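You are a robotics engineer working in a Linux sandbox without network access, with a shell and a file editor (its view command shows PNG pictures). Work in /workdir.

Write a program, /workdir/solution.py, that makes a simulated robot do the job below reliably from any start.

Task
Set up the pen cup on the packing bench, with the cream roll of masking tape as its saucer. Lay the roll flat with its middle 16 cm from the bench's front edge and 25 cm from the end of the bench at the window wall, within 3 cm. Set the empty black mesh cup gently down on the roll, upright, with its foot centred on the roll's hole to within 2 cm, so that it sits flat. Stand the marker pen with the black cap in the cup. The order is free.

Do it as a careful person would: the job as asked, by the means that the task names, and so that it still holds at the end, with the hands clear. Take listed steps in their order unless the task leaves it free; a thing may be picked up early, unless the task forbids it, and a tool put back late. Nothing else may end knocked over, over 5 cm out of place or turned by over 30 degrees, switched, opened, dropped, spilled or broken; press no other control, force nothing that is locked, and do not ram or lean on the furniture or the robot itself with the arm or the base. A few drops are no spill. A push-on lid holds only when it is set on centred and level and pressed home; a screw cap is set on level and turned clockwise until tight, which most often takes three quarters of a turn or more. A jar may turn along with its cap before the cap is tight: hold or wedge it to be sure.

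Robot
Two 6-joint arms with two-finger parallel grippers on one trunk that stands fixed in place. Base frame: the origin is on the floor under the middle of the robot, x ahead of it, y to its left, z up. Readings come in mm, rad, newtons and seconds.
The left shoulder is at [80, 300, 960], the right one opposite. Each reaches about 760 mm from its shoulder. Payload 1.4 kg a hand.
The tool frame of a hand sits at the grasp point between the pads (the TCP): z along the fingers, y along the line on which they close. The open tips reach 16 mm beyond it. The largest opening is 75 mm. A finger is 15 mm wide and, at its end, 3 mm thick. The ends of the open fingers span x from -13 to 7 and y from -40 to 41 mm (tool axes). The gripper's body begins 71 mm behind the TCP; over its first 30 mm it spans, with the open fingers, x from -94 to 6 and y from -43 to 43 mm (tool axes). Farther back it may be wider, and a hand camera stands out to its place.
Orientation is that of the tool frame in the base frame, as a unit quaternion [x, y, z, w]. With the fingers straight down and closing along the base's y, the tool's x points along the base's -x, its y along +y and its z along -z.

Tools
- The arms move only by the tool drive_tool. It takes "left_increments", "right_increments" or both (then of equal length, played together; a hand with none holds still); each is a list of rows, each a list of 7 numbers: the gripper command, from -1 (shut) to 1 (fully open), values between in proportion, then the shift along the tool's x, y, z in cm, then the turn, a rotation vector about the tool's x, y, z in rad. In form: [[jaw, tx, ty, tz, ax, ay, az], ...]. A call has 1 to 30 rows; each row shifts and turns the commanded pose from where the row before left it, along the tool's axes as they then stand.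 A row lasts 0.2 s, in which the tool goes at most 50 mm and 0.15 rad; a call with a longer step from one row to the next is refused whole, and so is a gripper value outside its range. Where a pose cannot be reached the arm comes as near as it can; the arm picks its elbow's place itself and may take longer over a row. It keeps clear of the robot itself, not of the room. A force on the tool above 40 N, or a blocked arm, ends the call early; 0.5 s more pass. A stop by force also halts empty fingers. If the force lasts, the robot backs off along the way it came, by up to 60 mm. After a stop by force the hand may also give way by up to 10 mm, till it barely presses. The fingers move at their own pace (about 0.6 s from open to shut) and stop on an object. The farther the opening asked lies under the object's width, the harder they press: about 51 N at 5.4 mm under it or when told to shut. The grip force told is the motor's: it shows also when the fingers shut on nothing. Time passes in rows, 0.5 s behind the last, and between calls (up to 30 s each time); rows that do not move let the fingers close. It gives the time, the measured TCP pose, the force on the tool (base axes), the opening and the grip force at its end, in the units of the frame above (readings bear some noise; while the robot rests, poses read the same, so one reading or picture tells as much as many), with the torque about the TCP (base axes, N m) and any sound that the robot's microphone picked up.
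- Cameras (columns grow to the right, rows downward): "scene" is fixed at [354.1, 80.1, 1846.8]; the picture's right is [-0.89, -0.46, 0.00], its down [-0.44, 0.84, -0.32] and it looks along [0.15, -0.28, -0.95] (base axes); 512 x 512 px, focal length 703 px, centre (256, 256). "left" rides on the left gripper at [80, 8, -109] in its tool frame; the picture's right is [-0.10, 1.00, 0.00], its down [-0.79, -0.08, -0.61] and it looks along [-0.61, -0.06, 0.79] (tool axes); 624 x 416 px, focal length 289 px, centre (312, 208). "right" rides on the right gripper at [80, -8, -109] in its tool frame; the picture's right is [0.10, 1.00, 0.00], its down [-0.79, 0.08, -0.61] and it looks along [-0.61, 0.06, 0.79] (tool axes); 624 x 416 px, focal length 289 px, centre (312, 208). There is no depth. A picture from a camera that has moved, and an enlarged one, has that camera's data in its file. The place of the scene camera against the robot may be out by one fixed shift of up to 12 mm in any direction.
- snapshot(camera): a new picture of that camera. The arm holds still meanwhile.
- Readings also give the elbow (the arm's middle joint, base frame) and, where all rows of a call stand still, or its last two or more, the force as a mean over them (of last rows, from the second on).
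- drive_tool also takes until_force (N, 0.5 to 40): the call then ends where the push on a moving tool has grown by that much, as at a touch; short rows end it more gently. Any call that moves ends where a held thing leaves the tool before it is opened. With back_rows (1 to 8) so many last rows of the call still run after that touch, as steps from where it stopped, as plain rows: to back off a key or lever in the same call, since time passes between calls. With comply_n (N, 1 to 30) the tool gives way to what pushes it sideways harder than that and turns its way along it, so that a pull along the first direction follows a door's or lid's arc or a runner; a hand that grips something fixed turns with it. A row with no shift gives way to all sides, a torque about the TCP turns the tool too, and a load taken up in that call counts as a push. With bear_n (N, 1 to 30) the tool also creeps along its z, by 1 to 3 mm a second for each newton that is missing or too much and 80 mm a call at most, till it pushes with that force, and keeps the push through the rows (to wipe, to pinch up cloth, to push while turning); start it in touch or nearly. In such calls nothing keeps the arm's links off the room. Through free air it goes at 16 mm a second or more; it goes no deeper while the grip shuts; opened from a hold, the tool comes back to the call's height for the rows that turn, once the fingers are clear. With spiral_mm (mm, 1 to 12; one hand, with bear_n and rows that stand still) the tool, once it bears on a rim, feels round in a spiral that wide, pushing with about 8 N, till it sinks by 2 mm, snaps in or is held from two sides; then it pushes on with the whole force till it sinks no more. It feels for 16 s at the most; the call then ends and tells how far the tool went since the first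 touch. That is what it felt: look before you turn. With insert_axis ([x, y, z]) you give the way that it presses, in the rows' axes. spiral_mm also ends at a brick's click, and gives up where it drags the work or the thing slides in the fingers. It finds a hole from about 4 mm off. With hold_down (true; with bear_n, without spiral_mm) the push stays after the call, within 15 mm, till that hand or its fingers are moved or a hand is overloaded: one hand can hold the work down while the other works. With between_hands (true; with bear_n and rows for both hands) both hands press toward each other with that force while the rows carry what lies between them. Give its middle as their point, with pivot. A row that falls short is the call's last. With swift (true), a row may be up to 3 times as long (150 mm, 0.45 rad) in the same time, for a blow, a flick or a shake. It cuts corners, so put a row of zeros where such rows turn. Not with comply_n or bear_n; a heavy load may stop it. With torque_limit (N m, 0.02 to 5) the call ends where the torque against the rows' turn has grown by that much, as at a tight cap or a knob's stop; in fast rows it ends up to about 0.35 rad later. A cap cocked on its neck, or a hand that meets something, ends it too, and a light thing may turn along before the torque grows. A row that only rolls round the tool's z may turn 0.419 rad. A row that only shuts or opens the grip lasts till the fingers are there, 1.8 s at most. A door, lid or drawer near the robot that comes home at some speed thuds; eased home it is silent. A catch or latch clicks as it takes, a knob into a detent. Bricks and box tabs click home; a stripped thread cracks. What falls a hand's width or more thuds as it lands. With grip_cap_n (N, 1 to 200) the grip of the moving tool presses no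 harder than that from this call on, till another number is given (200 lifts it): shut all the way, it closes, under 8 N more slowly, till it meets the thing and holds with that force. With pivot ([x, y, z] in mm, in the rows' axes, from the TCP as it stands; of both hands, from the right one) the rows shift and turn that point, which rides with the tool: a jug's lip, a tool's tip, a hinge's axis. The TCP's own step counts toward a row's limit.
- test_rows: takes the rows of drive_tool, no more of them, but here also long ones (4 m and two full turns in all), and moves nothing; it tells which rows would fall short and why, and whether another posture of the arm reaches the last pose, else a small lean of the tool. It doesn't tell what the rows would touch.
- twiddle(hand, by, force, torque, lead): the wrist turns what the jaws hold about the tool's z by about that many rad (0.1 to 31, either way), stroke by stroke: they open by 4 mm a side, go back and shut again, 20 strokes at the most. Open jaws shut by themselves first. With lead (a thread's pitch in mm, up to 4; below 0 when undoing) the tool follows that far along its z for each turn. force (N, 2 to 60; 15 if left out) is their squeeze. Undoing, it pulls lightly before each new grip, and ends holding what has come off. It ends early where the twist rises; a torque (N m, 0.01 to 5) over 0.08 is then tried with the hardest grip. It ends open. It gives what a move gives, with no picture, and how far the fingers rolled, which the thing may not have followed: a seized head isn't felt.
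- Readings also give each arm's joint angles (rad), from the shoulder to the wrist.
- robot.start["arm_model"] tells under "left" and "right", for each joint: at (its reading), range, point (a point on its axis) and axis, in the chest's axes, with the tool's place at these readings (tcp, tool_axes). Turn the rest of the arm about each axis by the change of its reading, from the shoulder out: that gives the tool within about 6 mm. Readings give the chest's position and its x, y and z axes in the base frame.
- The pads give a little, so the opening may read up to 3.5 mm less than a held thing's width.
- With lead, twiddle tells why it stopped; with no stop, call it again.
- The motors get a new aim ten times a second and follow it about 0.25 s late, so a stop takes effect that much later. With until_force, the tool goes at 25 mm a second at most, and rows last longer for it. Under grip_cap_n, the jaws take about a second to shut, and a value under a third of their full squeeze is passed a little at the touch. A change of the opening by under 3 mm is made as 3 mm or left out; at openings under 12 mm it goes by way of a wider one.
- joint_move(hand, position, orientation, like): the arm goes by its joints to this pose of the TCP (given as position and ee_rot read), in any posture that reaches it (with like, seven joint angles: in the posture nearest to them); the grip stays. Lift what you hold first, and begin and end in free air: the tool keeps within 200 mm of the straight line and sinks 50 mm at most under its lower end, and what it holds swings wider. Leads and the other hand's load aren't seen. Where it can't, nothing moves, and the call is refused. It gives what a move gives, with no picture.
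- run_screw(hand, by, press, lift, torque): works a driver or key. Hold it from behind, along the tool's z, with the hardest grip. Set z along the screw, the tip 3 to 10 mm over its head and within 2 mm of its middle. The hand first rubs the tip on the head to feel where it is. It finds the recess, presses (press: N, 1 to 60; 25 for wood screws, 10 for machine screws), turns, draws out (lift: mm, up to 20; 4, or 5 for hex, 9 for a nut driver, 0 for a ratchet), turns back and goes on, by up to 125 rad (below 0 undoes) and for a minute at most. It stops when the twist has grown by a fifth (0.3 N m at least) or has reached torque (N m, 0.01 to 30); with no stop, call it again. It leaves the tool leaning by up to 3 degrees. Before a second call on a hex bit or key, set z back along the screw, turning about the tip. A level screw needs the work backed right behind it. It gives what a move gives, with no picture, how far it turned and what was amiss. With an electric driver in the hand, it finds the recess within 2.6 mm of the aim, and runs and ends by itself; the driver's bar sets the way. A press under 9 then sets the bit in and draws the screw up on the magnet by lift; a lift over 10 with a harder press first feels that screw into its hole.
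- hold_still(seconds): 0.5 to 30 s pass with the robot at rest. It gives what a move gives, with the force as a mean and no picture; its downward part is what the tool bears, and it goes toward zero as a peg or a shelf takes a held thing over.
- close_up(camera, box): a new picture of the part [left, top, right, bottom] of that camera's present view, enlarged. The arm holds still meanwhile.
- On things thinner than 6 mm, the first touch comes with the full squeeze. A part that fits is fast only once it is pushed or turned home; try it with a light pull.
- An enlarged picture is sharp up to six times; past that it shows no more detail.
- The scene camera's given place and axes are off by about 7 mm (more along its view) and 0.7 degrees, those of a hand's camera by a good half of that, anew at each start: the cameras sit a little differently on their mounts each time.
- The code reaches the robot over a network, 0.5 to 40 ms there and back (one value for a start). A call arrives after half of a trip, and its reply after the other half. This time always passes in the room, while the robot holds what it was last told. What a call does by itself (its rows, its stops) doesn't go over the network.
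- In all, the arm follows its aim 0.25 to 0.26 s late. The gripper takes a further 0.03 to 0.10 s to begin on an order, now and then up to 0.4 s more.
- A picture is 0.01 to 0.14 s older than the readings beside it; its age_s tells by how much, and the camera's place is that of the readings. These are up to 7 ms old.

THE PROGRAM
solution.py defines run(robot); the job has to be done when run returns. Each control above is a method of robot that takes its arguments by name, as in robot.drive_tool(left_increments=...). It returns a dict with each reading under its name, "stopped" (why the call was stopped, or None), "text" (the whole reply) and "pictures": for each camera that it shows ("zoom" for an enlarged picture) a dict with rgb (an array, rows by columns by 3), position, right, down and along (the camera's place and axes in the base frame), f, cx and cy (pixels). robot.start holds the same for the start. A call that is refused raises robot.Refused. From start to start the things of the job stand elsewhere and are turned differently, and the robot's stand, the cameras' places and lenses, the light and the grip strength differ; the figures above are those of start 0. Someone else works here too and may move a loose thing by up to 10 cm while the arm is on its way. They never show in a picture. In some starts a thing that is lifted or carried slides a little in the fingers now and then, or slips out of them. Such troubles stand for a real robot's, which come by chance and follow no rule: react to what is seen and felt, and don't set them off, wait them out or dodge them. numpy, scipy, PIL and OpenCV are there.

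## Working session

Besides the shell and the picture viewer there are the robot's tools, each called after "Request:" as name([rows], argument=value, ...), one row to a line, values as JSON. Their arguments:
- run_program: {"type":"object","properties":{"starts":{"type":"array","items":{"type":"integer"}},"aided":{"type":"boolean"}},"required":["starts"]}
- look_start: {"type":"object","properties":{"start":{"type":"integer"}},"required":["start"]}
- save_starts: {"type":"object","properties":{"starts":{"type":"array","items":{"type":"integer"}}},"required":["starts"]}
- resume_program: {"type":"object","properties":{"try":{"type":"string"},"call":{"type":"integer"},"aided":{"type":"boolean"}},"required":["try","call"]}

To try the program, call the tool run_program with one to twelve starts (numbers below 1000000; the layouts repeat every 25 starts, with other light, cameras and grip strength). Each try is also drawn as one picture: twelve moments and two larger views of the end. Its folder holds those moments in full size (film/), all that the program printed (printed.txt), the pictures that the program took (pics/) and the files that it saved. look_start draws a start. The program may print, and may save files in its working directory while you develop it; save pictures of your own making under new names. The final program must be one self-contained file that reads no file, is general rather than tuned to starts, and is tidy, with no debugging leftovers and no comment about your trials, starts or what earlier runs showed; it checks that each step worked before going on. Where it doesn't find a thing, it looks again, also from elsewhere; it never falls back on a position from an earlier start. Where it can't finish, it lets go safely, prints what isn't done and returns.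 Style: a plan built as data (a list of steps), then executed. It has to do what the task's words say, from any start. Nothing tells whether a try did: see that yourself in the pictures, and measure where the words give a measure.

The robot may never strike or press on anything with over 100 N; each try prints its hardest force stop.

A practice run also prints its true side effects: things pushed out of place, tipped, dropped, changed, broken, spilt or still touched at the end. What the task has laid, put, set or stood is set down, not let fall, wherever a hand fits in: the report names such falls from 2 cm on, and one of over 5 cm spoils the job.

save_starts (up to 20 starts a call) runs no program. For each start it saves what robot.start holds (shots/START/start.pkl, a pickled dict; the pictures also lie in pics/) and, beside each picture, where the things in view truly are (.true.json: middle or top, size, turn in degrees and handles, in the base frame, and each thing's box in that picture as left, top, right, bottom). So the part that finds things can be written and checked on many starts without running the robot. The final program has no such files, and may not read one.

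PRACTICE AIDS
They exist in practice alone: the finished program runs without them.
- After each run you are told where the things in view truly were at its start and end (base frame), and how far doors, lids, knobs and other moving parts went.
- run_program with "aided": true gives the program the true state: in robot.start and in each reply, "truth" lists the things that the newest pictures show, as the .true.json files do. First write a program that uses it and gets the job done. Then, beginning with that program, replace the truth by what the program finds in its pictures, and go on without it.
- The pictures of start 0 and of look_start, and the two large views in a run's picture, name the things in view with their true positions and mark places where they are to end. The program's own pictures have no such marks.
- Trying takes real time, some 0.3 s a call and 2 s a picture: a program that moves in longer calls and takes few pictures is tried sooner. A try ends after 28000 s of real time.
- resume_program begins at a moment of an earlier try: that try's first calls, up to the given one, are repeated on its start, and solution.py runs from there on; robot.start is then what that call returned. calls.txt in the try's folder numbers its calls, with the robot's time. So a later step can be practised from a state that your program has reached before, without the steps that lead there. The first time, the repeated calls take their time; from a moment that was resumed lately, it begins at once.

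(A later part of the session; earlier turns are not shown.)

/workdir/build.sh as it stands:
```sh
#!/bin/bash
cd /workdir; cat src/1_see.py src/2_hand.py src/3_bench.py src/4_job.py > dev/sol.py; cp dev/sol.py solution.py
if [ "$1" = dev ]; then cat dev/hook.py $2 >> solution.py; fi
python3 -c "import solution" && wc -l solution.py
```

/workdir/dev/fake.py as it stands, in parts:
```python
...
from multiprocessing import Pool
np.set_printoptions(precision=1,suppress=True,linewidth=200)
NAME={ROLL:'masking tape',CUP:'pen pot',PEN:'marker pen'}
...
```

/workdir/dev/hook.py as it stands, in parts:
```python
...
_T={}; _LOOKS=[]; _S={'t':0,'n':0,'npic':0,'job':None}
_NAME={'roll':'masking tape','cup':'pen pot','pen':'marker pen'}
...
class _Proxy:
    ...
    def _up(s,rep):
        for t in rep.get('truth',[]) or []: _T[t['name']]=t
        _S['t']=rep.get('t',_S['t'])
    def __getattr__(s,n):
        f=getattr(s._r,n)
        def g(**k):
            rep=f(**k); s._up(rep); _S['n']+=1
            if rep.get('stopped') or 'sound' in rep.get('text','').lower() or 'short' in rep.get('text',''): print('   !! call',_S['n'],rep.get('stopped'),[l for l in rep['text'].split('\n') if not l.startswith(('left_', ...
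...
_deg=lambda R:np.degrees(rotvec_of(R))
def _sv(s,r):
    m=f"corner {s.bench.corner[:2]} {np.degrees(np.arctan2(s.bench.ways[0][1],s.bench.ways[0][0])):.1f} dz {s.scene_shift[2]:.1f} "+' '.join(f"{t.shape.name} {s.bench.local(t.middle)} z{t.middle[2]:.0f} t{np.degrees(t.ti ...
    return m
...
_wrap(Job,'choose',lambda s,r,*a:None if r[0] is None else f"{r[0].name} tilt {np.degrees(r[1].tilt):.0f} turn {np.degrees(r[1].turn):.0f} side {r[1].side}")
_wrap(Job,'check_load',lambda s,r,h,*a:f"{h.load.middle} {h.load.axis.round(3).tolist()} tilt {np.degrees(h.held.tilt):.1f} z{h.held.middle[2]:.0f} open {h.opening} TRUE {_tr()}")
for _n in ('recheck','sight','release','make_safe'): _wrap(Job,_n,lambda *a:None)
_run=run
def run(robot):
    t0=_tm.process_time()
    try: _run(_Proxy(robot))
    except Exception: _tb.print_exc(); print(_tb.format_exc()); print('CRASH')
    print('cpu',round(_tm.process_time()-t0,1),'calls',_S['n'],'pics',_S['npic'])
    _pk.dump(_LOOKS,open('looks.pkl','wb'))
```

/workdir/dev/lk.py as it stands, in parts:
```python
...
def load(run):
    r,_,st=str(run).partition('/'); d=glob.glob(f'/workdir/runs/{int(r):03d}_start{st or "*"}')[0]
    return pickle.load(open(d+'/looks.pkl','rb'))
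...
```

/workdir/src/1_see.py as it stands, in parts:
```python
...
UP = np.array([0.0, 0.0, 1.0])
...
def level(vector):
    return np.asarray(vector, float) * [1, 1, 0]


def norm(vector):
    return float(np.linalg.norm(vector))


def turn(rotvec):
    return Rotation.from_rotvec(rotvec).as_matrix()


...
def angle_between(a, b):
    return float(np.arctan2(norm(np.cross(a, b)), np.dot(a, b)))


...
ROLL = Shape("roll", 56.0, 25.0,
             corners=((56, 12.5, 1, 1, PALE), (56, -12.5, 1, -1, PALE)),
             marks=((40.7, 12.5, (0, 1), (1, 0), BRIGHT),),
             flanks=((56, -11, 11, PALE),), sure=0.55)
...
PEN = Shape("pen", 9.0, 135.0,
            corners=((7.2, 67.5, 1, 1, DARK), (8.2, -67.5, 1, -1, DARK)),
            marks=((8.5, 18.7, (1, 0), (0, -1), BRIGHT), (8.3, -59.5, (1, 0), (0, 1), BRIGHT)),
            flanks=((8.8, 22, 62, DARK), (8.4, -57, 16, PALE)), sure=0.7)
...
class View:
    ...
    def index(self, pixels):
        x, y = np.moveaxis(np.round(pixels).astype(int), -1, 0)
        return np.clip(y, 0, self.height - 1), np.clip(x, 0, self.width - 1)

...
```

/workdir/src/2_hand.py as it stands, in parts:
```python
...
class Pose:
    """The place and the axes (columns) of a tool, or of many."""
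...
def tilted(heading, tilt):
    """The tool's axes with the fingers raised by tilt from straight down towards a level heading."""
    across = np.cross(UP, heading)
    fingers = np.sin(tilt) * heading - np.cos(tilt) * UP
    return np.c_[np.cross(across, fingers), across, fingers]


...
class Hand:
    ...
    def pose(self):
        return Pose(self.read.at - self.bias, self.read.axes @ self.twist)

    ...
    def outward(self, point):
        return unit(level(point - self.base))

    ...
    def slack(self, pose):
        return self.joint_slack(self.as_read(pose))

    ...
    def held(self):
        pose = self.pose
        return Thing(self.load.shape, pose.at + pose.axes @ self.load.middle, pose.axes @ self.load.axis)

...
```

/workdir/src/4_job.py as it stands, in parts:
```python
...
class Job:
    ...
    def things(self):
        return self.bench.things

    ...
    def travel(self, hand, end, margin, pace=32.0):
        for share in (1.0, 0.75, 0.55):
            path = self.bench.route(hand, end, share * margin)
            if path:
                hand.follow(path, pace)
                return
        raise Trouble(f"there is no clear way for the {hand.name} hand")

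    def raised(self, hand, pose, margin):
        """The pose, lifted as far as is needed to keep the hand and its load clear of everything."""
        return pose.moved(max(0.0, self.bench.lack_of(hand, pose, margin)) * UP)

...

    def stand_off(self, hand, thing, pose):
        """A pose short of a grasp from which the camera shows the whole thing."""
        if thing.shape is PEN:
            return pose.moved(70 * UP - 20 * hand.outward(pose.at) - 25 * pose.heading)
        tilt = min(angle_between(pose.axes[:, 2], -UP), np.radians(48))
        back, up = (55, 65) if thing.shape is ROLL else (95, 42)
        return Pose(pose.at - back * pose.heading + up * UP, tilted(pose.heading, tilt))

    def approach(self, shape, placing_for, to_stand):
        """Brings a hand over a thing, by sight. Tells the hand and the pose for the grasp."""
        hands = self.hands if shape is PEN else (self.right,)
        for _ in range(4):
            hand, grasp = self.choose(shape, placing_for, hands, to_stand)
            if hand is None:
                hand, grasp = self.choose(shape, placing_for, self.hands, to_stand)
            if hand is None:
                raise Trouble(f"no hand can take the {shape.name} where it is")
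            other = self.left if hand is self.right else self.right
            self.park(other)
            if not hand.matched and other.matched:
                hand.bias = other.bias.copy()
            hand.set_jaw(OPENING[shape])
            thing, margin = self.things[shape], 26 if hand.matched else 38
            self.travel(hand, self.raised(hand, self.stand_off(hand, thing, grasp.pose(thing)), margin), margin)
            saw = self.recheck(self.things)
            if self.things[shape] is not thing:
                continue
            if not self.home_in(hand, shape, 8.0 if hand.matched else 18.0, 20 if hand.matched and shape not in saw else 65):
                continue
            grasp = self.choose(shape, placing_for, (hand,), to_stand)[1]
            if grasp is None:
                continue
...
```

```bash
cd /workdir; python3 - <<'E'
s=open('src/4_job.py').read()
old=s[s.index("    def stand_off(self"):s.index("    def approach(")]
new='''    def stand_off(self, hand, thing, pose, margin):
        """A pose short of a grasp, within reach, from which the camera shows the whole thing."""
        out = hand.outward(pose.at)
        if thing.shape is PEN:
            shift, axes = 70 * UP - 20 * out - 10 * pose.heading, pose.axes
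        else:
            back, up = (55, 65) if thing.shape is ROLL else (95, 42)
            shift = up * UP - back * pose.heading
            axes = tilted(pose.heading, min(angle_between(pose.axes[:, 2], -UP), np.radians(48)))
        offs = [self.raised(hand, Pose(pose.at + share * shift, turn(lean * np.cross(out, UP)) @ axes), margin)
                for lean in (0.0, 0.15, 0.3, 0.5) for share in (1.0, 0.75)]
        return next((off for off in offs if hand.slack(off) > 5), offs[-1])

'''
s=s.replace(old,new)
s=s.replace("self.travel(hand, self.raised(hand, self.stand_off(hand, thing, grasp.pose(thing)), margin), margin)","self.travel(hand, self.stand_off(hand, thing, grasp.pose(thing), margin), margin)")
open('src/4_job.py','w').write(s)
E
./build.sh dev; time python3 dev/fake.py 1 13 | cut -c1-420
```

```text
1425 solution.py
3 1 cup->[240.3 215.9] [('r', 40, 0, -1), ('r', 30, 20, 1), ('r', 18, 0, 1)] 373 3s lay the roll at its place | lay the roll at its place | set the cup on the roll | stand the pen in the cup | all done
8 1 cup->[362.  178.1] [('r', 30, 20, 1), ('r', 70, 30, 1)] 607 7s lay the roll at its place | set the cup on the roll | there is no clear way for the right hand | set the cup on the roll | there is no clear way for the right hand | set the cup on the roll | there is no clear way for the right hand | set the cup on the roll | there is no clear way for the right hand | set the cup on the roll | there is no clear way f
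9 1 cup->[358.8 300. ] [('r', 30, 20, 1), None] 96 4s lay the roll at its place | set the cup on the roll | no hand can take the cup where it is | set the cup on the roll | no hand can take the cup where it is | set the cup on the roll | no hand can take the cup where it is | set the cup on the roll | no hand can take the cup where it is | set the cup on the roll | no hand can take the cup where it is | set the cup o
13 1 cup->[373.7 221.1] [('r', 30, 10, 1), None] 95 4s lay the roll at its place | set the cup on the roll | no hand can take the cup where it is | set the cup on the roll | no hand can take the cup where it is | set the cup on the roll | no hand can take the cup where it is | set the cup on the roll | no hand can take the cup where it is | set the cup on the roll | no hand can take the cup where it is | set the cup 
16 1 cup->[244.1 216.8] [('r', 38, 20, 1), ('r', 30, 10, 1), ('r', 10, 0, 1)] 372 3s lay the roll at its place | lay the roll at its place | set the cup on the roll | stand the pen in the cup | all done
20 1 cup->[196.5 158.5] [('r', 38, 20, 1), ('r', 30, 20, 1), ('r', 6, 12, 1)] 383 3s lay the roll at its place | lay the roll at its place | set the cup on the roll | stand the pen in the cup | all done
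22 1 cup->[344.3  70.2] [('r', 30, 20, 1), ('r', 62, 20, 1)] 585 7s lay the roll at its place | set the cup on the roll | there is no clear way for the right hand | set the cup on the roll | there is no clear way for the right hand | set the cup on the roll | there is no clear way for the right hand | set the cup on the roll | there is no clear way for the right hand | set the cup on the roll | there is no clear way 
1 2 pen->[114.  289.3] [('r', -6, 0, -1), ('r', 30, 20, 1), ('r', 40, 20, 1)] 685 4s lay the roll at its place | lay the roll at its place | set the cup on the roll | stand the pen in the cup | stand the pen in the cup | stand the pen in the cup | stand the pen in the cup | stand the pen in the cup | stand the pen in the cup | stand the pen in the cup | not done: stand the pen in the cup
3 2 pen->[120.7 352.3] [None, ('r', 30, 20, 1), ('r', 64, 30, 1)] 267 2s lay the roll at its place | lay the roll at its place | set the cup on the roll | stand the pen in the cup | no hand can take the pen where it is | stand the pen in the cup | no hand can take the pen where it is | stand the pen in the cup | no hand can take the pen where it is | stand the pen in the cup | no hand can take the pen where it is | s
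4 2 pen->[122.7 281.3] [('r', 30, 0, 1), ('r', 30, 30, 1), ('r', 54, 30, 1)] 411 2s lay the roll at its place | lay the roll at its place | set the cup on the roll | stand the pen in the cup | all done
6 2 pen->[ 94.8 289.2] [('l', 22, -16, 1), ('r', 30, 10, 1), ('r', 52, 20, 1)] 493 3s lay the roll at its place | lay the roll at its place | set the cup on the roll | stand the pen in the cup | stand the pen in the cup | all done
8 2 pen->[103.8 290.8] [None] 20 1s lay the roll at its place | no hand can take the pen where it is | lay the roll at its place | no hand can take the pen where it is | lay the roll at its place | no hand can take the pen where it is | lay the roll at its place | no hand can take the pen where it is | lay the roll at its place | no hand can take the pen where it is | lay the roll at its place | no hand can take the 
10 2 pen->[137.5 350.2] [None] 20 1s lay the roll at its place | no hand can take the pen where it is | lay the roll at its place | no hand can take the pen where it is | lay the roll at its place | no hand can take the pen where it is | lay the roll at its place | no hand can take the pen where it is | lay the roll at its place | no hand can take the pen where it is | lay the roll at its place | no hand can take the
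11 2 pen->[115.1 260.4] [('r', -30, -8, -1)] 538 4s lay the roll at its place | there is no clear way for the right hand | lay the roll at its place | there is no clear way for the right hand | lay the roll at its place | there is no clear way for the right hand | lay the roll at its place | there is no clear way for the right hand | lay the roll at its place | there is no clear way for the right hand | lay the roll 
13 2 pen->[105.  327.2] [('r', -6, 0, -1), ('r', 30, 10, 1), ('r', 56, 20, 1)] 686 5s lay the roll at its place | lay the roll at its place | set the cup on the roll | stand the pen in the cup | stand the pen in the cup | stand the pen in the cup | stand the pen in the cup | stand the pen in the cup | stand the pen in the cup | stand the pen in the cup | not done: stand the pen in the cup
14 2 pen->[ 94.3 293.1] [('r', 22, -16, -1)] 496 4s lay the roll at its place | there is no clear way for the right hand | lay the roll at its place | there is no clear way for the right hand | lay the roll at its place | there is no clear way for the right hand | lay the roll at its place | there is no clear way for the right hand | lay the roll at its place | there is no clear way for the right hand | lay the roll 
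17 2 pen->[ 90.2 256.8] [None, ('r', 30, 30, 1), ('r', 38, 20, 1)] 261 3s lay the roll at its place | lay the roll at its place | set the cup on the roll | stand the pen in the cup | no hand can take the pen where it is | stand the pen in the cup | no hand can take the pen where it is | stand the pen in the cup | no hand can take the pen where it is | stand the pen in the cup | no hand can take the pen where it is | 
21 2 pen->[151.6 336.1] [('r', -14, 0, -1), ('r', 30, 30, 1), ('r', 38, 10, 1)] 704 4s lay the roll at its place | lay the roll at its place | set the cup on the roll | stand the pen in the cup | stand the pen in the cup | stand the pen in the cup | stand the pen in the cup | stand the pen in the cup | stand the pen in the cup | stand the pen in the cup | not done: stand the pen in the cup
24 2 pen->[101.4 306.4] [('r', -6, 0, -1), ('r', 30, 20, 1), ('r', 58, 40, 1)] 694 4s lay the roll at its place | lay the roll at its place | set the cup on the roll | stand the pen in the cup | stand the pen in the cup | stand the pen in the cup | stand the pen in the cup | stand the pen in the cup | stand the pen in the cup | stand the pen in the cup | not done: stand the pen in the cup
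4 3 roll->[125.6 144.8] [('r', 30, 0, 1), ('r', 54, 30, 1), ('r', 2, 4, 1)] 704 5s lay the roll at its place | set the cup on the roll | stand the pen in the cup | there is no clear way for the right hand | stand the pen in the cup | there is no clear way for the right hand | stand the pen in the cup | there is no clear way for the right hand | stand the pen in the cup | there is no clear way for the right hand | sta
15 3 roll->[235.8 154.2] [('r', 32, 40, 1)] 475 5s lay the roll at its place | there is no clear way for the right hand | lay the roll at its place | there is no clear way for the right hand | lay the roll at its place | there is no clear way for the right hand | lay the roll at its place | there is no clear way for the right hand | lay the roll at its place | there is no clear way for the right hand | lay the roll a
3 4 cup->[377.3 319.9] [('r', 30, 20, 1), None] 94 4s lay the roll at its place | set the cup on the roll | no hand can take the cup where it is | set the cup on the roll | no hand can take the cup where it is | set the cup on the roll | no hand can take the cup where it is | set the cup on the roll | no hand can take the cup where it is | set the cup on the roll | no hand can take the cup where it is | set the cup o
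6 4 cup->[348.1 174.9] [('r', 30, 10, 1), ('r', 68, 30, 1)] 600 7s lay the roll at its place | set the cup on the roll | there is no clear way for the right hand | set the cup on the roll | there is no clear way for the right hand | set the cup on the roll | there is no clear way for the right hand | set the cup on the roll | there is no clear way for the right hand | set the cup on the roll | there is no clear way f
7 4 cup->[388.9 244. ] [('r', 30, 20, 1), None] 95 4s lay the roll at its place | set the cup on the roll | no hand can take the cup where it is | set the cup on the roll | no hand can take the cup where it is | set the cup on the roll | no hand can take the cup where it is | set the cup on the roll | no hand can take the cup where it is | set the cup on the roll | no hand can take the cup where it is | set the cup o
16 4 cup->[335.5 136.6] [('r', 30, 10, 1), ('r', 48, 20, 1)] 555 7s lay the roll at its place | set the cup on the roll | there is no clear way for the right hand | set the cup on the roll | there is no clear way for the right hand | set the cup on the roll | there is no clear way for the right hand | set the cup on the roll | there is no clear way for the right hand | set the cup on the roll | there is no clear way 
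19 4 cup->[258.6 219.9] [('r', 38, 30, 1), ('r', 32, 10, -1), ('l', 10, 0, 1)] 381 3s lay the roll at its place | lay the roll at its place | set the cup on the roll | stand the pen in the cup | all done
21 4 cup->[353.3 150.9] [('r', 30, 30, 1), ('r', 44, 20, 1)] 552 7s lay the roll at its place | set the cup on the roll | there is no clear way for the right hand | set the cup on the roll | there is no clear way for the right hand | set the cup on the roll | there is no clear way for the right hand | set the cup on the roll | there is no clear way for the right hand | set the cup on the roll | there is no clear way 
22 4 cup->[362.8  49.8] [('r', 30, 20, 1), ('r', 66, 350, -1)] 599 7s lay the roll at its place | set the cup on the roll | there is no clear way for the right hand | set the cup on the roll | there is no clear way for the right hand | set the cup on the roll | there is no clear way for the right hand | set the cup on the roll | there is no clear way for the right hand | set the cup on the roll | there is no clear wa
24 4 cup->[198.5 261.4] [('r', 38, 20, 1), ('r', 30, 20, 1), ('r', 10, 0, 1)] 387 3s lay the roll at its place | lay the roll at its place | set the cup on the roll | stand the pen in the cup | all done
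5 5 pen->[101.2 276.9] [('r', -30, 12, 1)] 510 4s lay the roll at its place | there is no clear way for the right hand | lay the roll at its place | there is no clear way for the right hand | lay the roll at its place | there is no clear way for the right hand | lay the roll at its place | there is no clear way for the right hand | lay the roll at its place | there is no clear way for the right hand | lay the roll at
7 5 pen->[142.4 277.1] [('r', -30, 16, -1)] 468 4s lay the roll at its place | there is no clear way for the right hand | lay the roll at its place | there is no clear way for the right hand | lay the roll at its place | there is no clear way for the right hand | lay the roll at its place | there is no clear way for the right hand | lay the roll at its place | there is no clear way for the right hand | lay the roll a
14 5 pen->[114.3 290.8] [None] 20 1s lay the roll at its place | no hand can take the pen where it is | lay the roll at its place | no hand can take the pen where it is | lay the roll at its place | no hand can take the pen where it is | lay the roll at its place | no hand can take the pen where it is | lay the roll at its place | no hand can take the pen where it is | lay the roll at its place | no hand can take the
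15 5 pen->[ 86.5 260.9] [None] 20 1s lay the roll at its place | no hand can take the pen where it is | lay the roll at its place | no hand can take the pen where it is | lay the roll at its place | no hand can take the pen where it is | lay the roll at its place | no hand can take the pen where it is | lay the roll at its place | no hand can take the pen where it is | lay the roll at its place | no hand can take the
16 5 pen->[102.6 278.5] [('r', -22, 0, -1), ('r', 30, 10, 1), ('r', 52, 0, -1)] 716 4s lay the roll at its place | lay the roll at its place | set the cup on the roll | stand the pen in the cup | stand the pen in the cup | stand the pen in the cup | stand the pen in the cup | stand the pen in the cup | stand the pen in the cup | stand the pen in the cup | not done: stand the pen in the cup
20 5 pen->[ 68.9 305.7] [None] 20 1s lay the roll at its place | no hand can take the pen where it is | lay the roll at its place | no hand can take the pen where it is | lay the roll at its place | no hand can take the pen where it is | lay the roll at its place | no hand can take the pen where it is | lay the roll at its place | no hand can take the pen where it is | lay the roll at its place | no hand can take the
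21 5 pen->[118.4 352.8] [('r', -14, 0, -1), ('r', 30, 30, 1), ('r', 38, 10, 1)] 714 4s lay the roll at its place | lay the roll at its place | set the cup on the roll | stand the pen in the cup | stand the pen in the cup | stand the pen in the cup | stand the pen in the cup | stand the pen in the cup | stand the pen in the cup | stand the pen in the cup | not done: stand the pen in the cup
22 5 pen->[104.2 279.9] [None] 20 1s lay the roll at its place | no hand can take the pen where it is | lay the roll at its place | no hand can take the pen where it is | lay the roll at its place | no hand can take the pen where it is | lay the roll at its place | no hand can take the pen where it is | lay the roll at its place | no hand can take the pen where it is | lay the roll at its place | no hand can take the
4 6 roll->[145.2 169.4] [('r', 30, 20, 1), ('r', 52, 30, 1), ('r', 2, 0, 1)] 703 5s lay the roll at its place | set the cup on the roll | stand the pen in the cup | there is no clear way for the right hand | stand the pen in the cup | there is no clear way for the right hand | stand the pen in the cup | there is no clear way for the right hand | stand the pen in the cup | there is no clear way for the right hand | st
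0 7 cup->[346.   85.3] [('r', 30, 20, 1), ('r', 60, 20, 1)] 584 7s lay the roll at its place | set the cup on the roll | there is no clear way for the right hand | set the cup on the roll | there is no clear way for the right hand | set the cup on the roll | there is no clear way for the right hand | set the cup on the roll | there is no clear way for the right hand | set the cup on the roll | there is no clear way f
3 7 cup->[378.1 235.4] [('r', 30, 20, 1), None] 95 4s lay the roll at its place | set the cup on the roll | no hand can take the cup where it is | set the cup on the roll | no hand can take the cup where it is | set the cup on the roll | no hand can take the cup where it is | set the cup on the roll | no hand can take the cup where it is | set the cup on the roll | no hand can take the cup where it is | set the cup o
17 7 cup->[364.4  63.1] [('r', 30, 30, 1), ('r', 52, 20, 1)] 566 7s lay the roll at its place | set the cup on the roll | there is no clear way for the right hand | set the cup on the roll | there is no clear way for the right hand | set the cup on the roll | there is no clear way for the right hand | set the cup on the roll | there is no clear way for the right hand | set the cup on the roll | there is no clear way 
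19 7 cup->[367.5 251.7] [('r', 30, 20, 1), None] 94 4s lay the roll at its place | set the cup on the roll | no hand can take the cup where it is | set the cup on the roll | no hand can take the cup where it is | set the cup on the roll | no hand can take the cup where it is | set the cup on the roll | no hand can take the cup where it is | set the cup on the roll | no hand can take the cup where it is | set the cup 
24 7 cup->[233.2 207.9] [('r', 38, 20, 1), ('r', 30, 20, 1), ('r', 10, 0, 1)] 385 3s lay the roll at its place | lay the roll at its place | set the cup on the roll | stand the pen in the cup | all done
0 8 pen->[ 59.6 284.8] [None] 20 2s lay the roll at its place | no hand can take the pen where it is | lay the roll at its place | no hand can take the pen where it is | lay the roll at its place | no hand can take the pen where it is | lay the roll at its place | no hand can take the pen where it is | lay the roll at its place | no hand can take the pen where it is | lay the roll at its place | no hand can take the 
2 8 pen->[108.6 366.1] [('r', 18, -16, -1)] 503 4s lay the roll at its place | there is no clear way for the right hand | lay the roll at its place | there is no clear way for the right hand | lay the roll at its place | there is no clear way for the right hand | lay the roll at its place | there is no clear way for the right hand | lay the roll at its place | there is no clear way for the right hand | lay the roll a
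4 8 pen->[103.2 238.8] [('r', 30, 4, 1), ('r', 30, 30, 1), ('r', 50, 30, 1)] 1013 8s lay the roll at its place | lay the roll at its place | set the cup on the roll | stand the pen in the cup | there is no clear way for the right hand | there is no clear way for the right hand | stand the pen in the cup | there is no clear way for the right hand | there is no clear way for the right hand | stand the pen in the cup | 
6 8 pen->[ 98.7 275.5] [('r', -26, 0, -1), ('r', 30, 10, 1), ('r', 52, 30, 1)] 737 5s lay the roll at its place | lay the roll at its place | set the cup on the roll | stand the pen in the cup | stand the pen in the cup | stand the pen in the cup | stand the pen in the cup | stand the pen in the cup | stand the pen in the cup | stand the pen in the cup | not done: stand the pen in the cup
7 8 pen->[ 87.7 227.2] [None] 20 1s lay the roll at its place | no hand can take the pen where it is | lay the roll at its place | no hand can take the pen where it is | lay the roll at its place | no hand can take the pen where it is | lay the roll at its place | no hand can take the pen where it is | lay the roll at its place | no hand can take the pen where it is | lay the roll at its place | no hand can take the 
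10 8 pen->[ 85.6 370.2] [('r', 30, 10, 1), ('r', 40, 20, 1), ('r', -22, 0, 1)] 678 4s lay the roll at its place | set the cup on the roll | stand the pen in the cup | stand the pen in the cup | stand the pen in the cup | stand the pen in the cup | stand the pen in the cup | stand the pen in the cup | stand the pen in the cup | not done: stand the pen in the cup
15 8 pen->[112.6 276.3] [None] 20 1s lay the roll at its place | no hand can take the pen where it is | lay the roll at its place | no hand can take the pen where it is | lay the roll at its place | no hand can take the pen where it is | lay the roll at its place | no hand can take the pen where it is | lay the roll at its place | no hand can take the pen where it is | lay the roll at its place | no hand can take the
16 8 pen->[ 79.6 193.7] [('r', -18, 0, -1), ('r', 30, 10, 1), ('r', 50, 30, 1)] 713 4s lay the roll at its place | lay the roll at its place | set the cup on the roll | stand the pen in the cup | stand the pen in the cup | stand the pen in the cup | stand the pen in the cup | stand the pen in the cup | stand the pen in the cup | stand the pen in the cup | not done: stand the pen in the cup
20 8 pen->[ 58.2 316.4] [None] 20 1s lay the roll at its place | no hand can take the pen where it is | lay the roll at its place | no hand can take the pen where it is | lay the roll at its place | no hand can take the pen where it is | lay the roll at its place | no hand can take the pen where it is | lay the roll at its place | no hand can take the pen where it is | lay the roll at its place | no hand can take the
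21 8 pen->[150.1 384.8] [('r', 30, 30, 1), ('r', 38, 10, 1), ('r', 10, 0, 1)] 396 2s lay the roll at its place | set the cup on the roll | stand the pen in the cup | stand the pen in the cup | all done
22 8 pen->[116.1 338. ] [None] 20 1s lay the roll at its place | no hand can take the pen where it is | lay the roll at its place | no hand can take the pen where it is | lay the roll at its place | no hand can take the pen where it is | lay the roll at its place | no hand can take the pen where it is | lay the roll at its place | no hand can take the pen where it is | lay the roll at its place | no hand can take the
23 8 pen->[ 98.4 352.3] [('r', -14, 0, 1)] 559 4s lay the roll at its place | there is no clear way for the right hand | lay the roll at its place | there is no clear way for the right hand | lay the roll at its place | there is no clear way for the right hand | lay the roll at its place | there is no clear way for the right hand | lay the roll at its place | there is no clear way for the right hand | lay the roll at
24 8 pen->[102.  307.1] [('r', 10, -8, 1), ('r', 30, 20, 1), ('r', 56, 0, -1)] 390 2s lay the roll at its place | lay the roll at its place | set the cup on the roll | stand the pen in the cup | all done
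3 10 cup->[235.9 240.7] [('r', 42, 0, -1), ('r', 30, 20, 1), ('r', 18, 0, 1)] 378 3s lay the roll at its place | lay the roll at its place | set the cup on the roll | stand the pen in the cup | all done
5 10 cup->[244.1 214.6] [('r', 46, 30, 1), ('r', 30, 90, 1)] 189 4s lay the roll at its place | lay the roll at its place | there is no clear way for the right hand | lay the roll at its place | there is no clear way for the right hand | lay the roll at its place | there is no clear way for the right hand | lay the roll at its place | there is no clear way for the right hand | lay the roll at its place | there is no 
9 10 cup->[352.6 300.6] [('r', 30, 20, 1), None] 96 4s lay the roll at its place | set the cup on the roll | no hand can take the cup where it is | set the cup on the roll | no hand can take the cup where it is | set the cup on the roll | no hand can take the cup where it is | set the cup on the roll | no hand can take the cup where it is | set the cup on the roll | no hand can take the cup where it is | set the cup 
13 10 cup->[339.3 142.2] [('r', 30, 10, 1), ('r', 64, 20, 1)] 583 7s lay the roll at its place | set the cup on the roll | there is no clear way for the right hand | set the cup on the roll | there is no clear way for the right hand | set the cup on the roll | there is no clear way for the right hand | set the cup on the roll | there is no clear way for the right hand | set the cup on the roll | there is no clear way
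19 10 cup->[223.5 269.3] [('r', 38, 30, 1), ('r', 36, 10, -1), ('l', 10, 0, 1)] 377 3s lay the roll at its place | lay the roll at its place | set the cup on the roll | stand the pen in the cup | all done
21 10 cup->[329.2 119.1] [('r', 30, 30, 1), ('r', 38, 20, 1)] 538 7s lay the roll at its place | set the cup on the roll | there is no clear way for the right hand | set the cup on the roll | there is no clear way for the right hand | set the cup on the roll | there is no clear way for the right hand | set the cup on the roll | there is no clear way for the right hand | set the cup on the roll | there is no clear way
24 10 cup->[197.  231.7] [('r', 38, 20, 1), ('r', 30, 20, 1), ('r', 10, 0, 1)] 387 3s lay the roll at its place | lay the roll at its place | set the cup on the roll | stand the pen in the cup | all done
1 11 pen->[110.8 248.4] [('r', -6, 0, -1), ('r', 30, 20, 1), ('r', 42, 10, 1)] 675 4s lay the roll at its place | lay the roll at its place | set the cup on the roll | stand the pen in the cup | stand the pen in the cup | stand the pen in the cup | stand the pen in the cup | stand the pen in the cup | stand the pen in the cup | stand the pen in the cup | not done: stand the pen in the cup
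3 11 pen->[ 89.5 299. ] [None, ('r', 30, 20, 1), ('r', 64, 40, 1)] 283 2s lay the roll at its place | lay the roll at its place | set the cup on the roll | stand the pen in the cup | no hand can take the pen where it is | stand the pen in the cup | no hand can take the pen where it is | stand the pen in the cup | no hand can take the pen where it is | stand the pen in the cup | no hand can take the pen where it is | 
6 11 pen->[ 91.8 321.4] [('r', 6, 16, -1), ('r', 30, 10, 1), ('r', 60, 20, 1)] 864 6s lay the roll at its place | lay the roll at its place | set the cup on the roll | stand the pen in the cup | there is no clear way for the right hand | stand the pen in the cup | there is no clear way for the right hand | stand the pen in the cup | there is no clear way for the right hand | stand the pen in the cup | there is no cle
7 11 pen->[136.3 304.6] [('r', -26, 0, -1), ('r', 30, 20, 1), ('r', 64, 30, 1)] 732 5s lay the roll at its place | lay the roll at its place | set the cup on the roll | stand the pen in the cup | stand the pen in the cup | stand the pen in the cup | stand the pen in the cup | stand the pen in the cup | stand the pen in the cup | stand the pen in the cup | not done: stand the pen in the cup
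10 11 pen->[ 84.6 353.4] [None] 20 1s lay the roll at its place | no hand can take the pen where it is | lay the roll at its place | no hand can take the pen where it is | lay the roll at its place | no hand can take the pen where it is | lay the roll at its place | no hand can take the pen where it is | lay the roll at its place | no hand can take the pen where it is | lay the roll at its place | no hand can take th
11 11 pen->[122.6 243.2] [('r', -30, 0, -1)] 545 4s lay the roll at its place | there is no clear way for the right hand | lay the roll at its place | there is no clear way for the right hand | lay the roll at its place | there is no clear way for the right hand | lay the roll at its place | there is no clear way for the right hand | lay the roll at its place | there is no clear way for the right hand | lay the roll 
13 11 pen->[ 88.7 327.1] [('r', -6, 0, 1), ('r', 30, 10, 1), ('r', 56, 20, 1)] 689 4s lay the roll at its place | lay the roll at its place | set the cup on the roll | stand the pen in the cup | stand the pen in the cup | stand the pen in the cup | stand the pen in the cup | stand the pen in the cup | stand the pen in the cup | stand the pen in the cup | not done: stand the pen in the cup
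14 11 pen->[118.7 287.3] [None, ('r', 30, 20, 1), ('r', 42, 10, 1)] 279 2s lay the roll at its place | lay the roll at its place | set the cup on the roll | stand the pen in the cup | no hand can take the pen where it is | stand the pen in the cup | no hand can take the pen where it is | stand the pen in the cup | no hand can take the pen where it is | stand the pen in the cup | no hand can take the pen where it is |
22 11 pen->[ 86.7 254.7] [None] 20 1s lay the roll at its place | no hand can take the pen where it is | lay the roll at its place | no hand can take the pen where it is | lay the roll at its place | no hand can take the pen where it is | lay the roll at its place | no hand can take the pen where it is | lay the roll at its place | no hand can take the pen where it is | lay the roll at its place | no hand can take th
bad 59
real	5m46.330s
user	11m21.224s
sys	0m3.396s
```

```bash
cd /workdir
python3 - <<'E'
s=open('dev/hook.py').read()
s=s.replace("np.set_printoptions(","import builtins as _bi\n_LOG=[]\ndef print(*a):\n    m=' '.join(str(x) for x in a); _LOG.append(m)\n    if not m.startswith(('   ','lay the','set the','stand the')): _bi.print(m)\nnp.set_printoptions(")
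s=s.replace("    _pk.dump(_LOOKS","    open('log.txt','w').write('\\n'.join(_LOG)+'\\n')\n    _pk.dump(_LOOKS")
s=s.replace('''        for t in rep.get('truth',[]) or []: _T[t['name']]=t
''','''        for t in rep.get('truth',[]) or []:
            o=_T.get(t['name']); _T[t['name']]=t; j=_S['job']
            if o and j and t['name'] in _NAME.values() and norm(np.subtract(o['centre'],t['centre']))>8 and not any(h.load and _NAME[h.load.shape.name]==t['name'] for h in j.hands) and _S.get('rel')!=t['name']:
                print(f"   ** TRUE MOVE {t['name']} {o['centre']} yaw {o['yaw']} -> {t['centre']} yaw {t['yaw']} call {_S['n']} tag {_S.get('tag')}")
            if _S.get('rel')==t['name']: _S['rel']=None
''')
s=s.replace("for _n in ('recheck','sight','release','make_safe')","_ji=Job.__init__\ndef _jinit(s,r): _ji(s,r); _S['job']=s\nJob.__init__=_jinit\n_jr=Job.release\ndef _rel(s,h): _S['rel']=_NAME[h.load.shape.name]; _jr(s,h)\nJob.release=_rel\nfor _n in ('recheck','sight','release','make_safe')")
s=s.replace("tilt {np.degrees(h.held.tilt):.1f} z{h.held.middle[2]:.0f} open","tilt {np.degrees(h.held.tilt):.1f} err {_err(h.held)} open")
s=s.replace("def _sv(s,r):\n","def _err(t):\n    n=_NAME[t.shape.name]\n    return t.middle-_T[n]['centre']-_S.get('off',0) if n in _T else None\ndef _sv(s,r):\n    if _NAME['roll'] in _T: _S['off']=level(s.things[ROLL].middle-_T[_NAME['roll']]['centre'])\n")
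open('dev/hook.py','w').write(s)
E
./build.sh dev
```

```text
1445 solution.py
```

Request:
run_program(starts=[0,2,3,4,5,6], aided=true)

```text
start 0: the program ran to its end; ended at 148 s after 140 calls; force stops 0; side effects: none; picture: runs/008_start0/film.png
truly, at the start (base frame, mm): masking tape middle [522.0, -182.0, 862.0], turned -156.0 degrees; pen pot middle [665.0, -205.0, 899.0], turned 38.0 degrees; marker pen middle [406.0, -24.0, 859.0], turned -87.0 degrees; pick-up card middle [530.0, 130.0, 850.0], turned -86.0 degrees; rubber stamp middle [690.0, 150.0, 889.0], turned -82.0 degrees; top drawer middle [611.0, 30.0, 641.0], slid to 0.0 (shut 0.0, open 328.0); parcel scale middle [805.0, 400.0, 1060.0], turned -90.0 degrees
truly, at the end (base frame, mm): masking tape middle [554.0, -49.0, 862.0], turned -143.0 degrees; pen pot middle [559.0, -51.0, 924.0], turned 50.0 degrees; marker pen middle [559.0, -50.0, 946.0], turned 20.0 degrees; pick-up card middle [530.0, 130.0, 850.0], turned -86.0 degrees; rubber stamp middle [690.0, 150.0, 889.0], turned -82.0 degrees
truly, parts that move: top drawer slides from 0 (shut) to 328 (open) mm: 0 at the start, 0 to 0 on the way, 0 at the end; parcel scale tare button slides from 0 (shut) to 2 (open) mm: -0 at the start, -0 to -0 on the way, -0 at the end; ink pad lid turns from 0 (shut) to 170 (open) degrees: 170 at the start, 170 to 170 on the way, 170 at the end; second drawer slides from 0 (shut) to 328 (open) mm: 0 at the start, 0 to 0 on the way, 0 at the end
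all done
cpu 16.3 calls 140 pics 49

start 2: the program ran to its end; ended at 304 s after 234 calls; force stops 0; side effects: pen pot tipped; picture: runs/008_start2/film.png
truly, at the start (base frame, mm): masking tape middle [448.0, -105.0, 862.0], turned 60.0 degrees; pen pot middle [649.0, -257.0, 899.0], turned -130.0 degrees; marker pen middle [420.0, 70.0, 859.0], turned -96.0 degrees; parcel scale tare button middle [606.0, 340.0, 914.0], slid to -0.0 (shut 0.0, open 2.0); pick-up card middle [530.0, 130.0, 850.0], turned -86.0 degrees; rubber stamp middle [690.0, 150.0, 889.0], turned -82.0 degrees; top drawer middle [611.0, 30.0, 641.0], slid to 0.0 (shut 0.0, open 328.0); parcel scale middle [805.0, 400.0, 1060.0], turned -90.0 degrees
truly, at the end (base frame, mm): masking tape middle [554.0, -46.0, 862.0], turned 52.0 degrees; pen pot middle [547.0, -24.0, 912.0], turned -135.0 degrees; marker pen middle [538.0, 9.0, 900.0], turned -72.0 degrees; pick-up card middle [530.0, 130.0, 850.0], turned -86.0 degrees; parcel scale tare button middle [606.0, 340.0, 914.0], slid to -0.0 (shut 0.0, open 2.0); rubber stamp middle [690.0, 150.0, 889.0], turned -82.0 degrees
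truly, parts that move: parcel scale tare button slides from 0 (shut) to 2 (open) mm: -0 at the start, -0 to -0 on the way, -0 at the end; top drawer slides from 0 (shut) to 328 (open) mm: 0 at the start, 0 to 0 on the way, 0 at the end; ink pad lid turns from 0 (shut) to 170 (open) degrees: 170 at the start, 170 to 170 on the way, 170 at the end; second drawer slides from 0 (shut) to 328 (open) mm: 0 at the start, 0 to 0 on the way, 0 at the end
the cup is not to be found
no hand can take the cup where it is
the cup is not to be found
the cup is not to be found
not done: set the cup on the roll
cpu 64.8 calls 234 pics 83

start 3: the program ran to its end; ended at 253 s after 245 calls; force stops 0; side effects: none; picture: runs/008_start3/film.png
truly, at the start (base frame, mm): masking tape middle [517.0, -199.0, 862.0], turned -42.0 degrees; pen pot middle [705.0, -50.0, 899.0], turned -156.0 degrees; marker pen middle [434.0, 21.0, 859.0], turned 104.0 degrees; pick-up card middle [530.0, 130.0, 850.0], turned -86.0 degrees; rubber stamp middle [690.0, 150.0, 889.0], turned -82.0 degrees; top drawer middle [611.0, 30.0, 641.0], slid to 0.0 (shut 0.0, open 328.0); parcel scale middle [805.0, 400.0, 1060.0], turned -90.0 degrees
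truly, at the end (base frame, mm): masking tape middle [554.0, -47.0, 862.0], turned -22.0 degrees; pen pot middle [558.0, -47.0, 924.0], turned -137.0 degrees; marker pen middle [565.0, -48.0, 946.0], turned 21.0 degrees; pick-up card middle [530.0, 130.0, 850.0], turned -86.0 degrees; rubber stamp middle [690.0, 150.0, 889.0], turned -82.0 degrees
truly, parts that move: top drawer slides from 0 (shut) to 328 (open) mm: 0 at the start, 0 to 0 on the way, 0 at the end; parcel scale tare button slides from 0 (shut) to 2 (open) mm: -0 at the start, -0 to -0 on the way, -0 at the end; ink pad lid turns from 0 (shut) to 170 (open) degrees: 170 at the start, 170 to 170 on the way, 170 at the end; second drawer slides from 0 (shut) to 328 (open) mm: 0 at the start, 0 to 0 on the way, 0 at the end
the roll has been moved by 47 mm
the roll has been moved by 11 mm
the cup met something on its way down
the right hand was stopped: stopped in row 4 (right hand): the held thing left the tool; the commanded pose is now the measured one
all done
cpu 26.8 calls 245 pics 73

start 4: the program ran to its end; ended at 259 s after 259 calls; force stops 0; side effects: none; picture: runs/008_start4/film.png
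truly, at the start (base frame, mm): masking tape middle [490.0, -133.0, 862.0], turned 3.0 degrees; pen pot middle [679.0, -91.0, 899.0], turned -10.0 degrees; marker pen middle [360.0, -28.0, 859.0], turned -88.0 degrees; pick-up card middle [430.0, 130.0, 850.0], turned -86.0 degrees; rubber stamp middle [590.0, 150.0, 889.0], turned -82.0 degrees; parcel scale middle [705.0, 400.0, 1060.0], turned -90.0 degrees; tape dispenser middle [750.0, -180.0, 886.0], turned 0.0 degrees; top drawer middle [511.0, 30.0, 641.0], slid to 0.0 (shut 0.0, open 328.0); ink pad middle [754.0, 130.0, 857.0], turned -90.0 degrees
truly, at the end (base frame, mm): masking tape middle [455.0, -48.0, 862.0], turned 10.0 degrees; pen pot middle [460.0, -43.0, 924.0], turned 9.0 degrees; marker pen middle [463.0, -41.0, 946.0], turned 31.0 degrees; parcel scale tare button middle [506.0, 340.0, 914.0], slid to -0.0 (shut 0.0, open 2.0); pick-up card middle [430.0, 130.0, 850.0], turned -86.0 degrees; rubber stamp middle [590.0, 150.0, 889.0], turned -82.0 degrees; parcel scale middle [705.0, 400.0, 1060.0], turned -90.0 degrees
truly, parts that move: top drawer slides from 0 (shut) to 328 (open) mm: 0 at the start, 0 to 0 on the way, 0 at the end; parcel scale tare button slides from 0 (shut) to 2 (open) mm: -0 at the start, -0 to -0 on the way, -0 at the end; ink pad lid turns from 0 (shut) to 170 (open) degrees: 170 at the start, 170 to 170 on the way, 170 at the end; second drawer slides from 0 (shut) to 328 (open) mm: 0 at the start, 0 to 0 on the way, 0 at the end
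the right arm can't reach that far
all done
cpu 27.0 calls 259 pics 73

start 5: the program ran to its end; ended at 386 s after 306 calls; force stops 0; side effects: pen pot tipped; picture: runs/008_start5/film.png
truly, at the start (base frame, mm): masking tape middle [529.0, -244.0, 862.0], turned -68.0 degrees; pen pot middle [710.0, -66.0, 899.0], turned -152.0 degrees; marker pen middle [420.0, 47.0, 859.0], turned -114.0 degrees; pick-up card middle [530.0, 130.0, 850.0], turned -86.0 degrees; rubber stamp middle [690.0, 150.0, 889.0], turned -82.0 degrees; top drawer middle [611.0, 30.0, 641.0], slid to 0.0 (shut 0.0, open 328.0); parcel scale middle [805.0, 400.0, 1060.0], turned -90.0 degrees
truly, at the end (base frame, mm): masking tape middle [557.0, -45.0, 862.0], turned -52.0 degrees; pen pot middle [538.0, -32.0, 911.0], turned -154.0 degrees; marker pen middle [514.0, -9.0, 899.0], turned -36.0 degrees; pick-up card middle [530.0, 130.0, 850.0], turned -86.0 degrees; rubber stamp middle [690.0, 150.0, 889.0], turned -82.0 degrees
truly, parts that move: top drawer slides from 0 (shut) to 328 (open) mm: 0 at the start, 0 to 0 on the way, 0 at the end; parcel scale tare button slides from 0 (shut) to 2 (open) mm: -0 at the start, -0 to -0 on the way, -0 at the end; ink pad lid turns from 0 (shut) to 170 (open) degrees: 170 at the start, 170 to 170 on the way, 170 at the end; second drawer slides from 0 (shut) to 328 (open) mm: 0 at the start, 0 to 0 on the way, 0 at the end
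the roll has been moved by 10 mm
the roll has been moved by 62 mm
the fingers met something over the cup
the cup met something on its way down
the fingers met something over the pen
the cup is not to be found
the cup is not to be found
the cup is not to be found
not done: stand the pen in the cup
cpu 75.2 calls 306 pics 102

start 6: the program ran to its end; ended at 270 s after 216 calls; force stops 0; side effects: pen pot tipped; picture: runs/008_start6/film.png
truly, at the start (base frame, mm): masking tape middle [492.0, -236.0, 862.0], turned -83.0 degrees; pen pot middle [679.0, -89.0, 899.0], turned 117.0 degrees; marker pen middle [426.0, -3.0, 859.0], turned 96.0 degrees; pick-up card middle [530.0, 130.0, 850.0], turned -86.0 degrees; rubber stamp middle [690.0, 150.0, 889.0], turned -82.0 degrees; top drawer middle [611.0, 30.0, 641.0], slid to 0.0 (shut 0.0, open 328.0); parcel scale middle [805.0, 400.0, 1060.0], turned -90.0 degrees
truly, at the end (base frame, mm): masking tape middle [552.0, -46.0, 862.0], turned -70.0 degrees; pen pot middle [532.0, -37.0, 911.0], turned 95.0 degrees; marker pen middle [503.0, -19.0, 900.0], turned -22.0 degrees; pick-up card middle [530.0, 130.0, 850.0], turned -86.0 degrees; rubber stamp middle [690.0, 150.0, 889.0], turned -82.0 degrees
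truly, parts that move: top drawer slides from 0 (shut) to 328 (open) mm: 0 at the start, 0 to 0 on the way, 0 at the end; parcel scale tare button slides from 0 (shut) to 2 (open) mm: -0 at the start, -0 to -0 on the way, -0 at the end; ink pad lid turns from 0 (shut) to 170 (open) degrees: 170 at the start, 170 to 170 on the way, 170 at the end; second drawer slides from 0 (shut) to 328 (open) mm: 0 at the start, 0 to 0 on the way, 0 at the end
the cup is not to be found
the cup is not to be found
the cup is not to be found
not done: stand the pen in the cup
cpu 47.9 calls 216 pics 70
```

```bash
cd /workdir; grep -H "TRUE MOVE\|!!" runs/008*/log.txt | cut -c1-250
```

```text
runs/008_start0/log.txt:   ** TRUE MOVE marker pen [406.0, -24.0, 859.0] yaw -87.0 -> [398.0, -23.0, 860.0] yaw -87.0 call 103 tag None
runs/008_start2/log.txt:   ** TRUE MOVE pen pot [558.0, -52.0, 924.0] yaw -107.0 -> [547.0, -24.0, 912.0] yaw -135.0 call 153 tag release
runs/008_start2/log.txt:   ** TRUE MOVE marker pen [565.0, -59.0, 947.0] yaw 114.0 -> [538.0, 9.0, 900.0] yaw -72.0 call 153 tag release
runs/008_start3/log.txt:   ** TRUE MOVE masking tape [517.0, -199.0, 862.0] yaw -42.0 -> [566.0, -204.0, 862.0] yaw -41.0 call 11 tag None
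runs/008_start3/log.txt:   ** TRUE MOVE masking tape [566.0, -204.0, 862.0] yaw -41.0 -> [575.0, -205.0, 862.0] yaw -41.0 call 13 tag None
runs/008_start3/log.txt:   !! call 172 stopped in row 4 (right hand): the held thing left the tool; the commanded pose is now the measured one ['stopped in row 4 (right hand): the held thing left the tool; the commanded pose is now the measured one']
runs/008_start5/log.txt:   ** TRUE MOVE masking tape [529.0, -244.0, 862.0] yaw -68.0 -> [536.0, -219.0, 863.0] yaw -68.0 call 12 tag None
runs/008_start5/log.txt:   ** TRUE MOVE masking tape [537.0, -215.0, 863.0] yaw -68.0 -> [549.0, -173.0, 862.0] yaw -68.0 call 14 tag None
runs/008_start5/log.txt:   ** TRUE MOVE pen pot [558.0, -46.0, 924.0] yaw -171.0 -> [538.0, -32.0, 911.0] yaw -154.0 call 249 tag release
runs/008_start5/log.txt:   ** TRUE MOVE marker pen [563.0, -43.0, 947.0] yaw -47.0 -> [514.0, -9.0, 899.0] yaw -36.0 call 249 tag release
runs/008_start6/log.txt:   ** TRUE MOVE pen pot [556.0, -47.0, 924.0] yaw 126.0 -> [532.0, -37.0, 911.0] yaw 95.0 call 157 tag release
runs/008_start6/log.txt:   ** TRUE MOVE marker pen [556.0, -48.0, 946.0] yaw 21.0 -> [503.0, -19.0, 900.0] yaw -22.0 call 157 tag release
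```

```bash
cd /workdir; grep -v "^      v" runs/008_start6/log.txt | sed -n '/stand the pen/,$p' | head -22 | cut -c1-220;  grep -v "^      v" runs/008_start2/log.txt | sed -n '/stand the pen/,$p' | head -18 | cut -c1-220; sed -n 148,158p runs/008_start6/calls.txt | cut -c1-200
```

```text
stand the pen in the cup
   [93 t90] choose: right tilt 18 turn 0 side 1
   [93 t90] choose: right tilt 18 turn 0 side 1
   [97 t98] match: right pen d[-8.5  4.9 -0.9] 0.5deg bias [13.7 -0.2 -0.9] twist [ 1.4 -0.4 -0.7] mounts 5
   [97 t98] choose: right tilt 18 turn 0 side 1
   [100 t101] match: right pen d[ 1.6 -0.4  0.2] 0.1deg bias [15.3 -0.6 -0.7] twist [ 1.4 -0.4 -0.7] mounts 5
   [118 t116] sink: short None miss [-0.2  0.   0.7] lag [-1.9  3.  19.7]
   [119 t116] match: right pen d[ 3.1 -1.1 -1.1] 0.2deg bias [18.4 -1.7 -1.9] twist [ 1.4 -0.4 -0.7] mounts 5
   [122 t118] reach: miss [-2.6  1.4 -0.5] [0.7 0.9 0.2] lag [-11.1   7.5  18.3]
   [129 t123] sink: short 1.0 miss [-1.5 -0.   1. ] lag [-17.2   7.9  20.6]
   [130 t124] set_jaw: 0 -> 15.5
   [134 t129] check_load: [40.4 -0.3 24.4] [0.944, 0.003, 0.33] tilt 91.0 err [-2.5 -0.8  2.4] open 15.5 TRUE roll[552, -47, 862]t0 cup[554, -47, 924]t3 pen[420, -7, 876]t8
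   [137 t135] check_load: [40.4  0.4 25. ] [0.925, 0.001, 0.379] tilt 175.0 err [5.5 0.2 0.6] open 15.5 TRUE roll[552, -47, 862]t0 cup[554, -47, 924]t3 pen[459, -95, 948]t90
   [138 t135] match: right cup d[ 5.4 -0.6  0.2] 2.1deg bias [21.1 -1.9 -5.2] twist [1.  1.3 0.5] mounts 5
   [140 t138] check_load: [40.4  0.4 25. ] [0.925, 0.001, 0.379] tilt 176.9 err [-0.3  1.1  3.9] open 15.5 TRUE roll[552, -47, 862]t0 cup[554, -47, 924]t3 pen[462, -98, 1054]t90
   [156 t159] sink: short 5.5 miss [2.  1.  5.5] lag [2.6 3.3 7.8]
   ** TRUE MOVE pen pot [556.0, -47.0, 924.0] yaw 126.0 -> [532.0, -37.0, 911.0] yaw 95.0 call 157 tag release
   ** TRUE MOVE marker pen [556.0, -48.0, 946.0] yaw 21.0 -> [503.0, -19.0, 900.0] yaw -22.0 call 157 tag release
the cup is not to be found
the cup is not to be found
the cup is not to be found
not done: stand the pen in the cup
stand the pen in the cup
   [89 t87] choose: left tilt 10 turn 0 side 1
   [89 t87] choose: left tilt 10 turn 0 side 1
   [93 t94] match: left pen d[-5.  -4.  -3.8] 1.2deg bias [ 15.6 -20.5   0.8] twist [-0.2  0.   1.2] mounts 2
   [93 t94] choose: left tilt 10 turn 0 side 1
   [96 t97] match: left pen d[-0.5  1.4 -0.1] 1.0deg bias [ 15.3 -19.1   0.7] twist [-0.1  0.   0.9] mounts 3
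   [114 t112] sink: short None miss [ 0.1 -0.5  0.6] lag [ 3.1 -2.2 15. ]
   [115 t112] match: left pen d[ 0.2  2.  -1.5] 0.2deg bias [ 15.4 -17.   -0.8] twist [-0.2  0.   1.1] mounts 4
   [123 t118] sink: short 1.6 miss [ 0.4 -0.4  1.6] lag [ 4.8 -6.7 21.3]
   [124 t119] set_jaw: 0 -> 15.8
   [128 t124] check_load: [41.7  0.5 18.3] [0.985, 0.003, 0.171] tilt 88.4 err [ 2.8 -0.   3.4] open 15.8 TRUE roll[554, -46, 862]t0 cup[558, -52, 924]t0 pen[420, 71, 879]t1
   [131 t130] check_load: [41.  -0.4 17.5] [0.986, 0.003, 0.169] tilt 177.1 err [-0.1 -3.3 13.3] open 15.8 TRUE roll[554, -46, 862]t0 cup[558, -52, 924]t0 pen[473, 6, 942]t91
   [132 t130] match: left cup d[ 1.6 -4.1 16.9] 2.1deg bias [ 15.4 -19.6  11.9] twist [-0.3  2.1  1.4] mounts 4
   [135 t134] check_load: [41.  -0.4 17.5] [0.986, 0.003, 0.169] tilt 176.8 err [-3.2 -0.4  1.3] open 15.8 TRUE roll[554, -46, 862]t0 cup[558, -52, 924]t0 pen[478, 7, 1060]t93
   [152 t156] sink: short 3.1 miss [ 1.1 -0.5  3.1] lag [ 1.8 -1.   8.4]
   ** TRUE MOVE pen pot [558.0, -52.0, 924.0] yaw -107.0 -> [547.0, -24.0, 912.0] yaw -135.0 call 153 tag release
   ** TRUE MOVE marker pen [565.0, -59.0, 947.0] yaw 114.0 -> [538.0, 9.0, 900.0] yaw -72.0 call 153 tag release
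the cup is not to be found
148 150.7 s drive_tool
149 152.2 s drive_tool
150 153.7 s drive_tool
151 155.3 s drive_tool
152 156.0 s drive_tool
153 156.7 s drive_tool
154 157.5 s drive_tool
155 158.2 s drive_tool
156 158.9 s drive_tool
157 160.1 s drive_tool
158 162.6 s drive_tool
```

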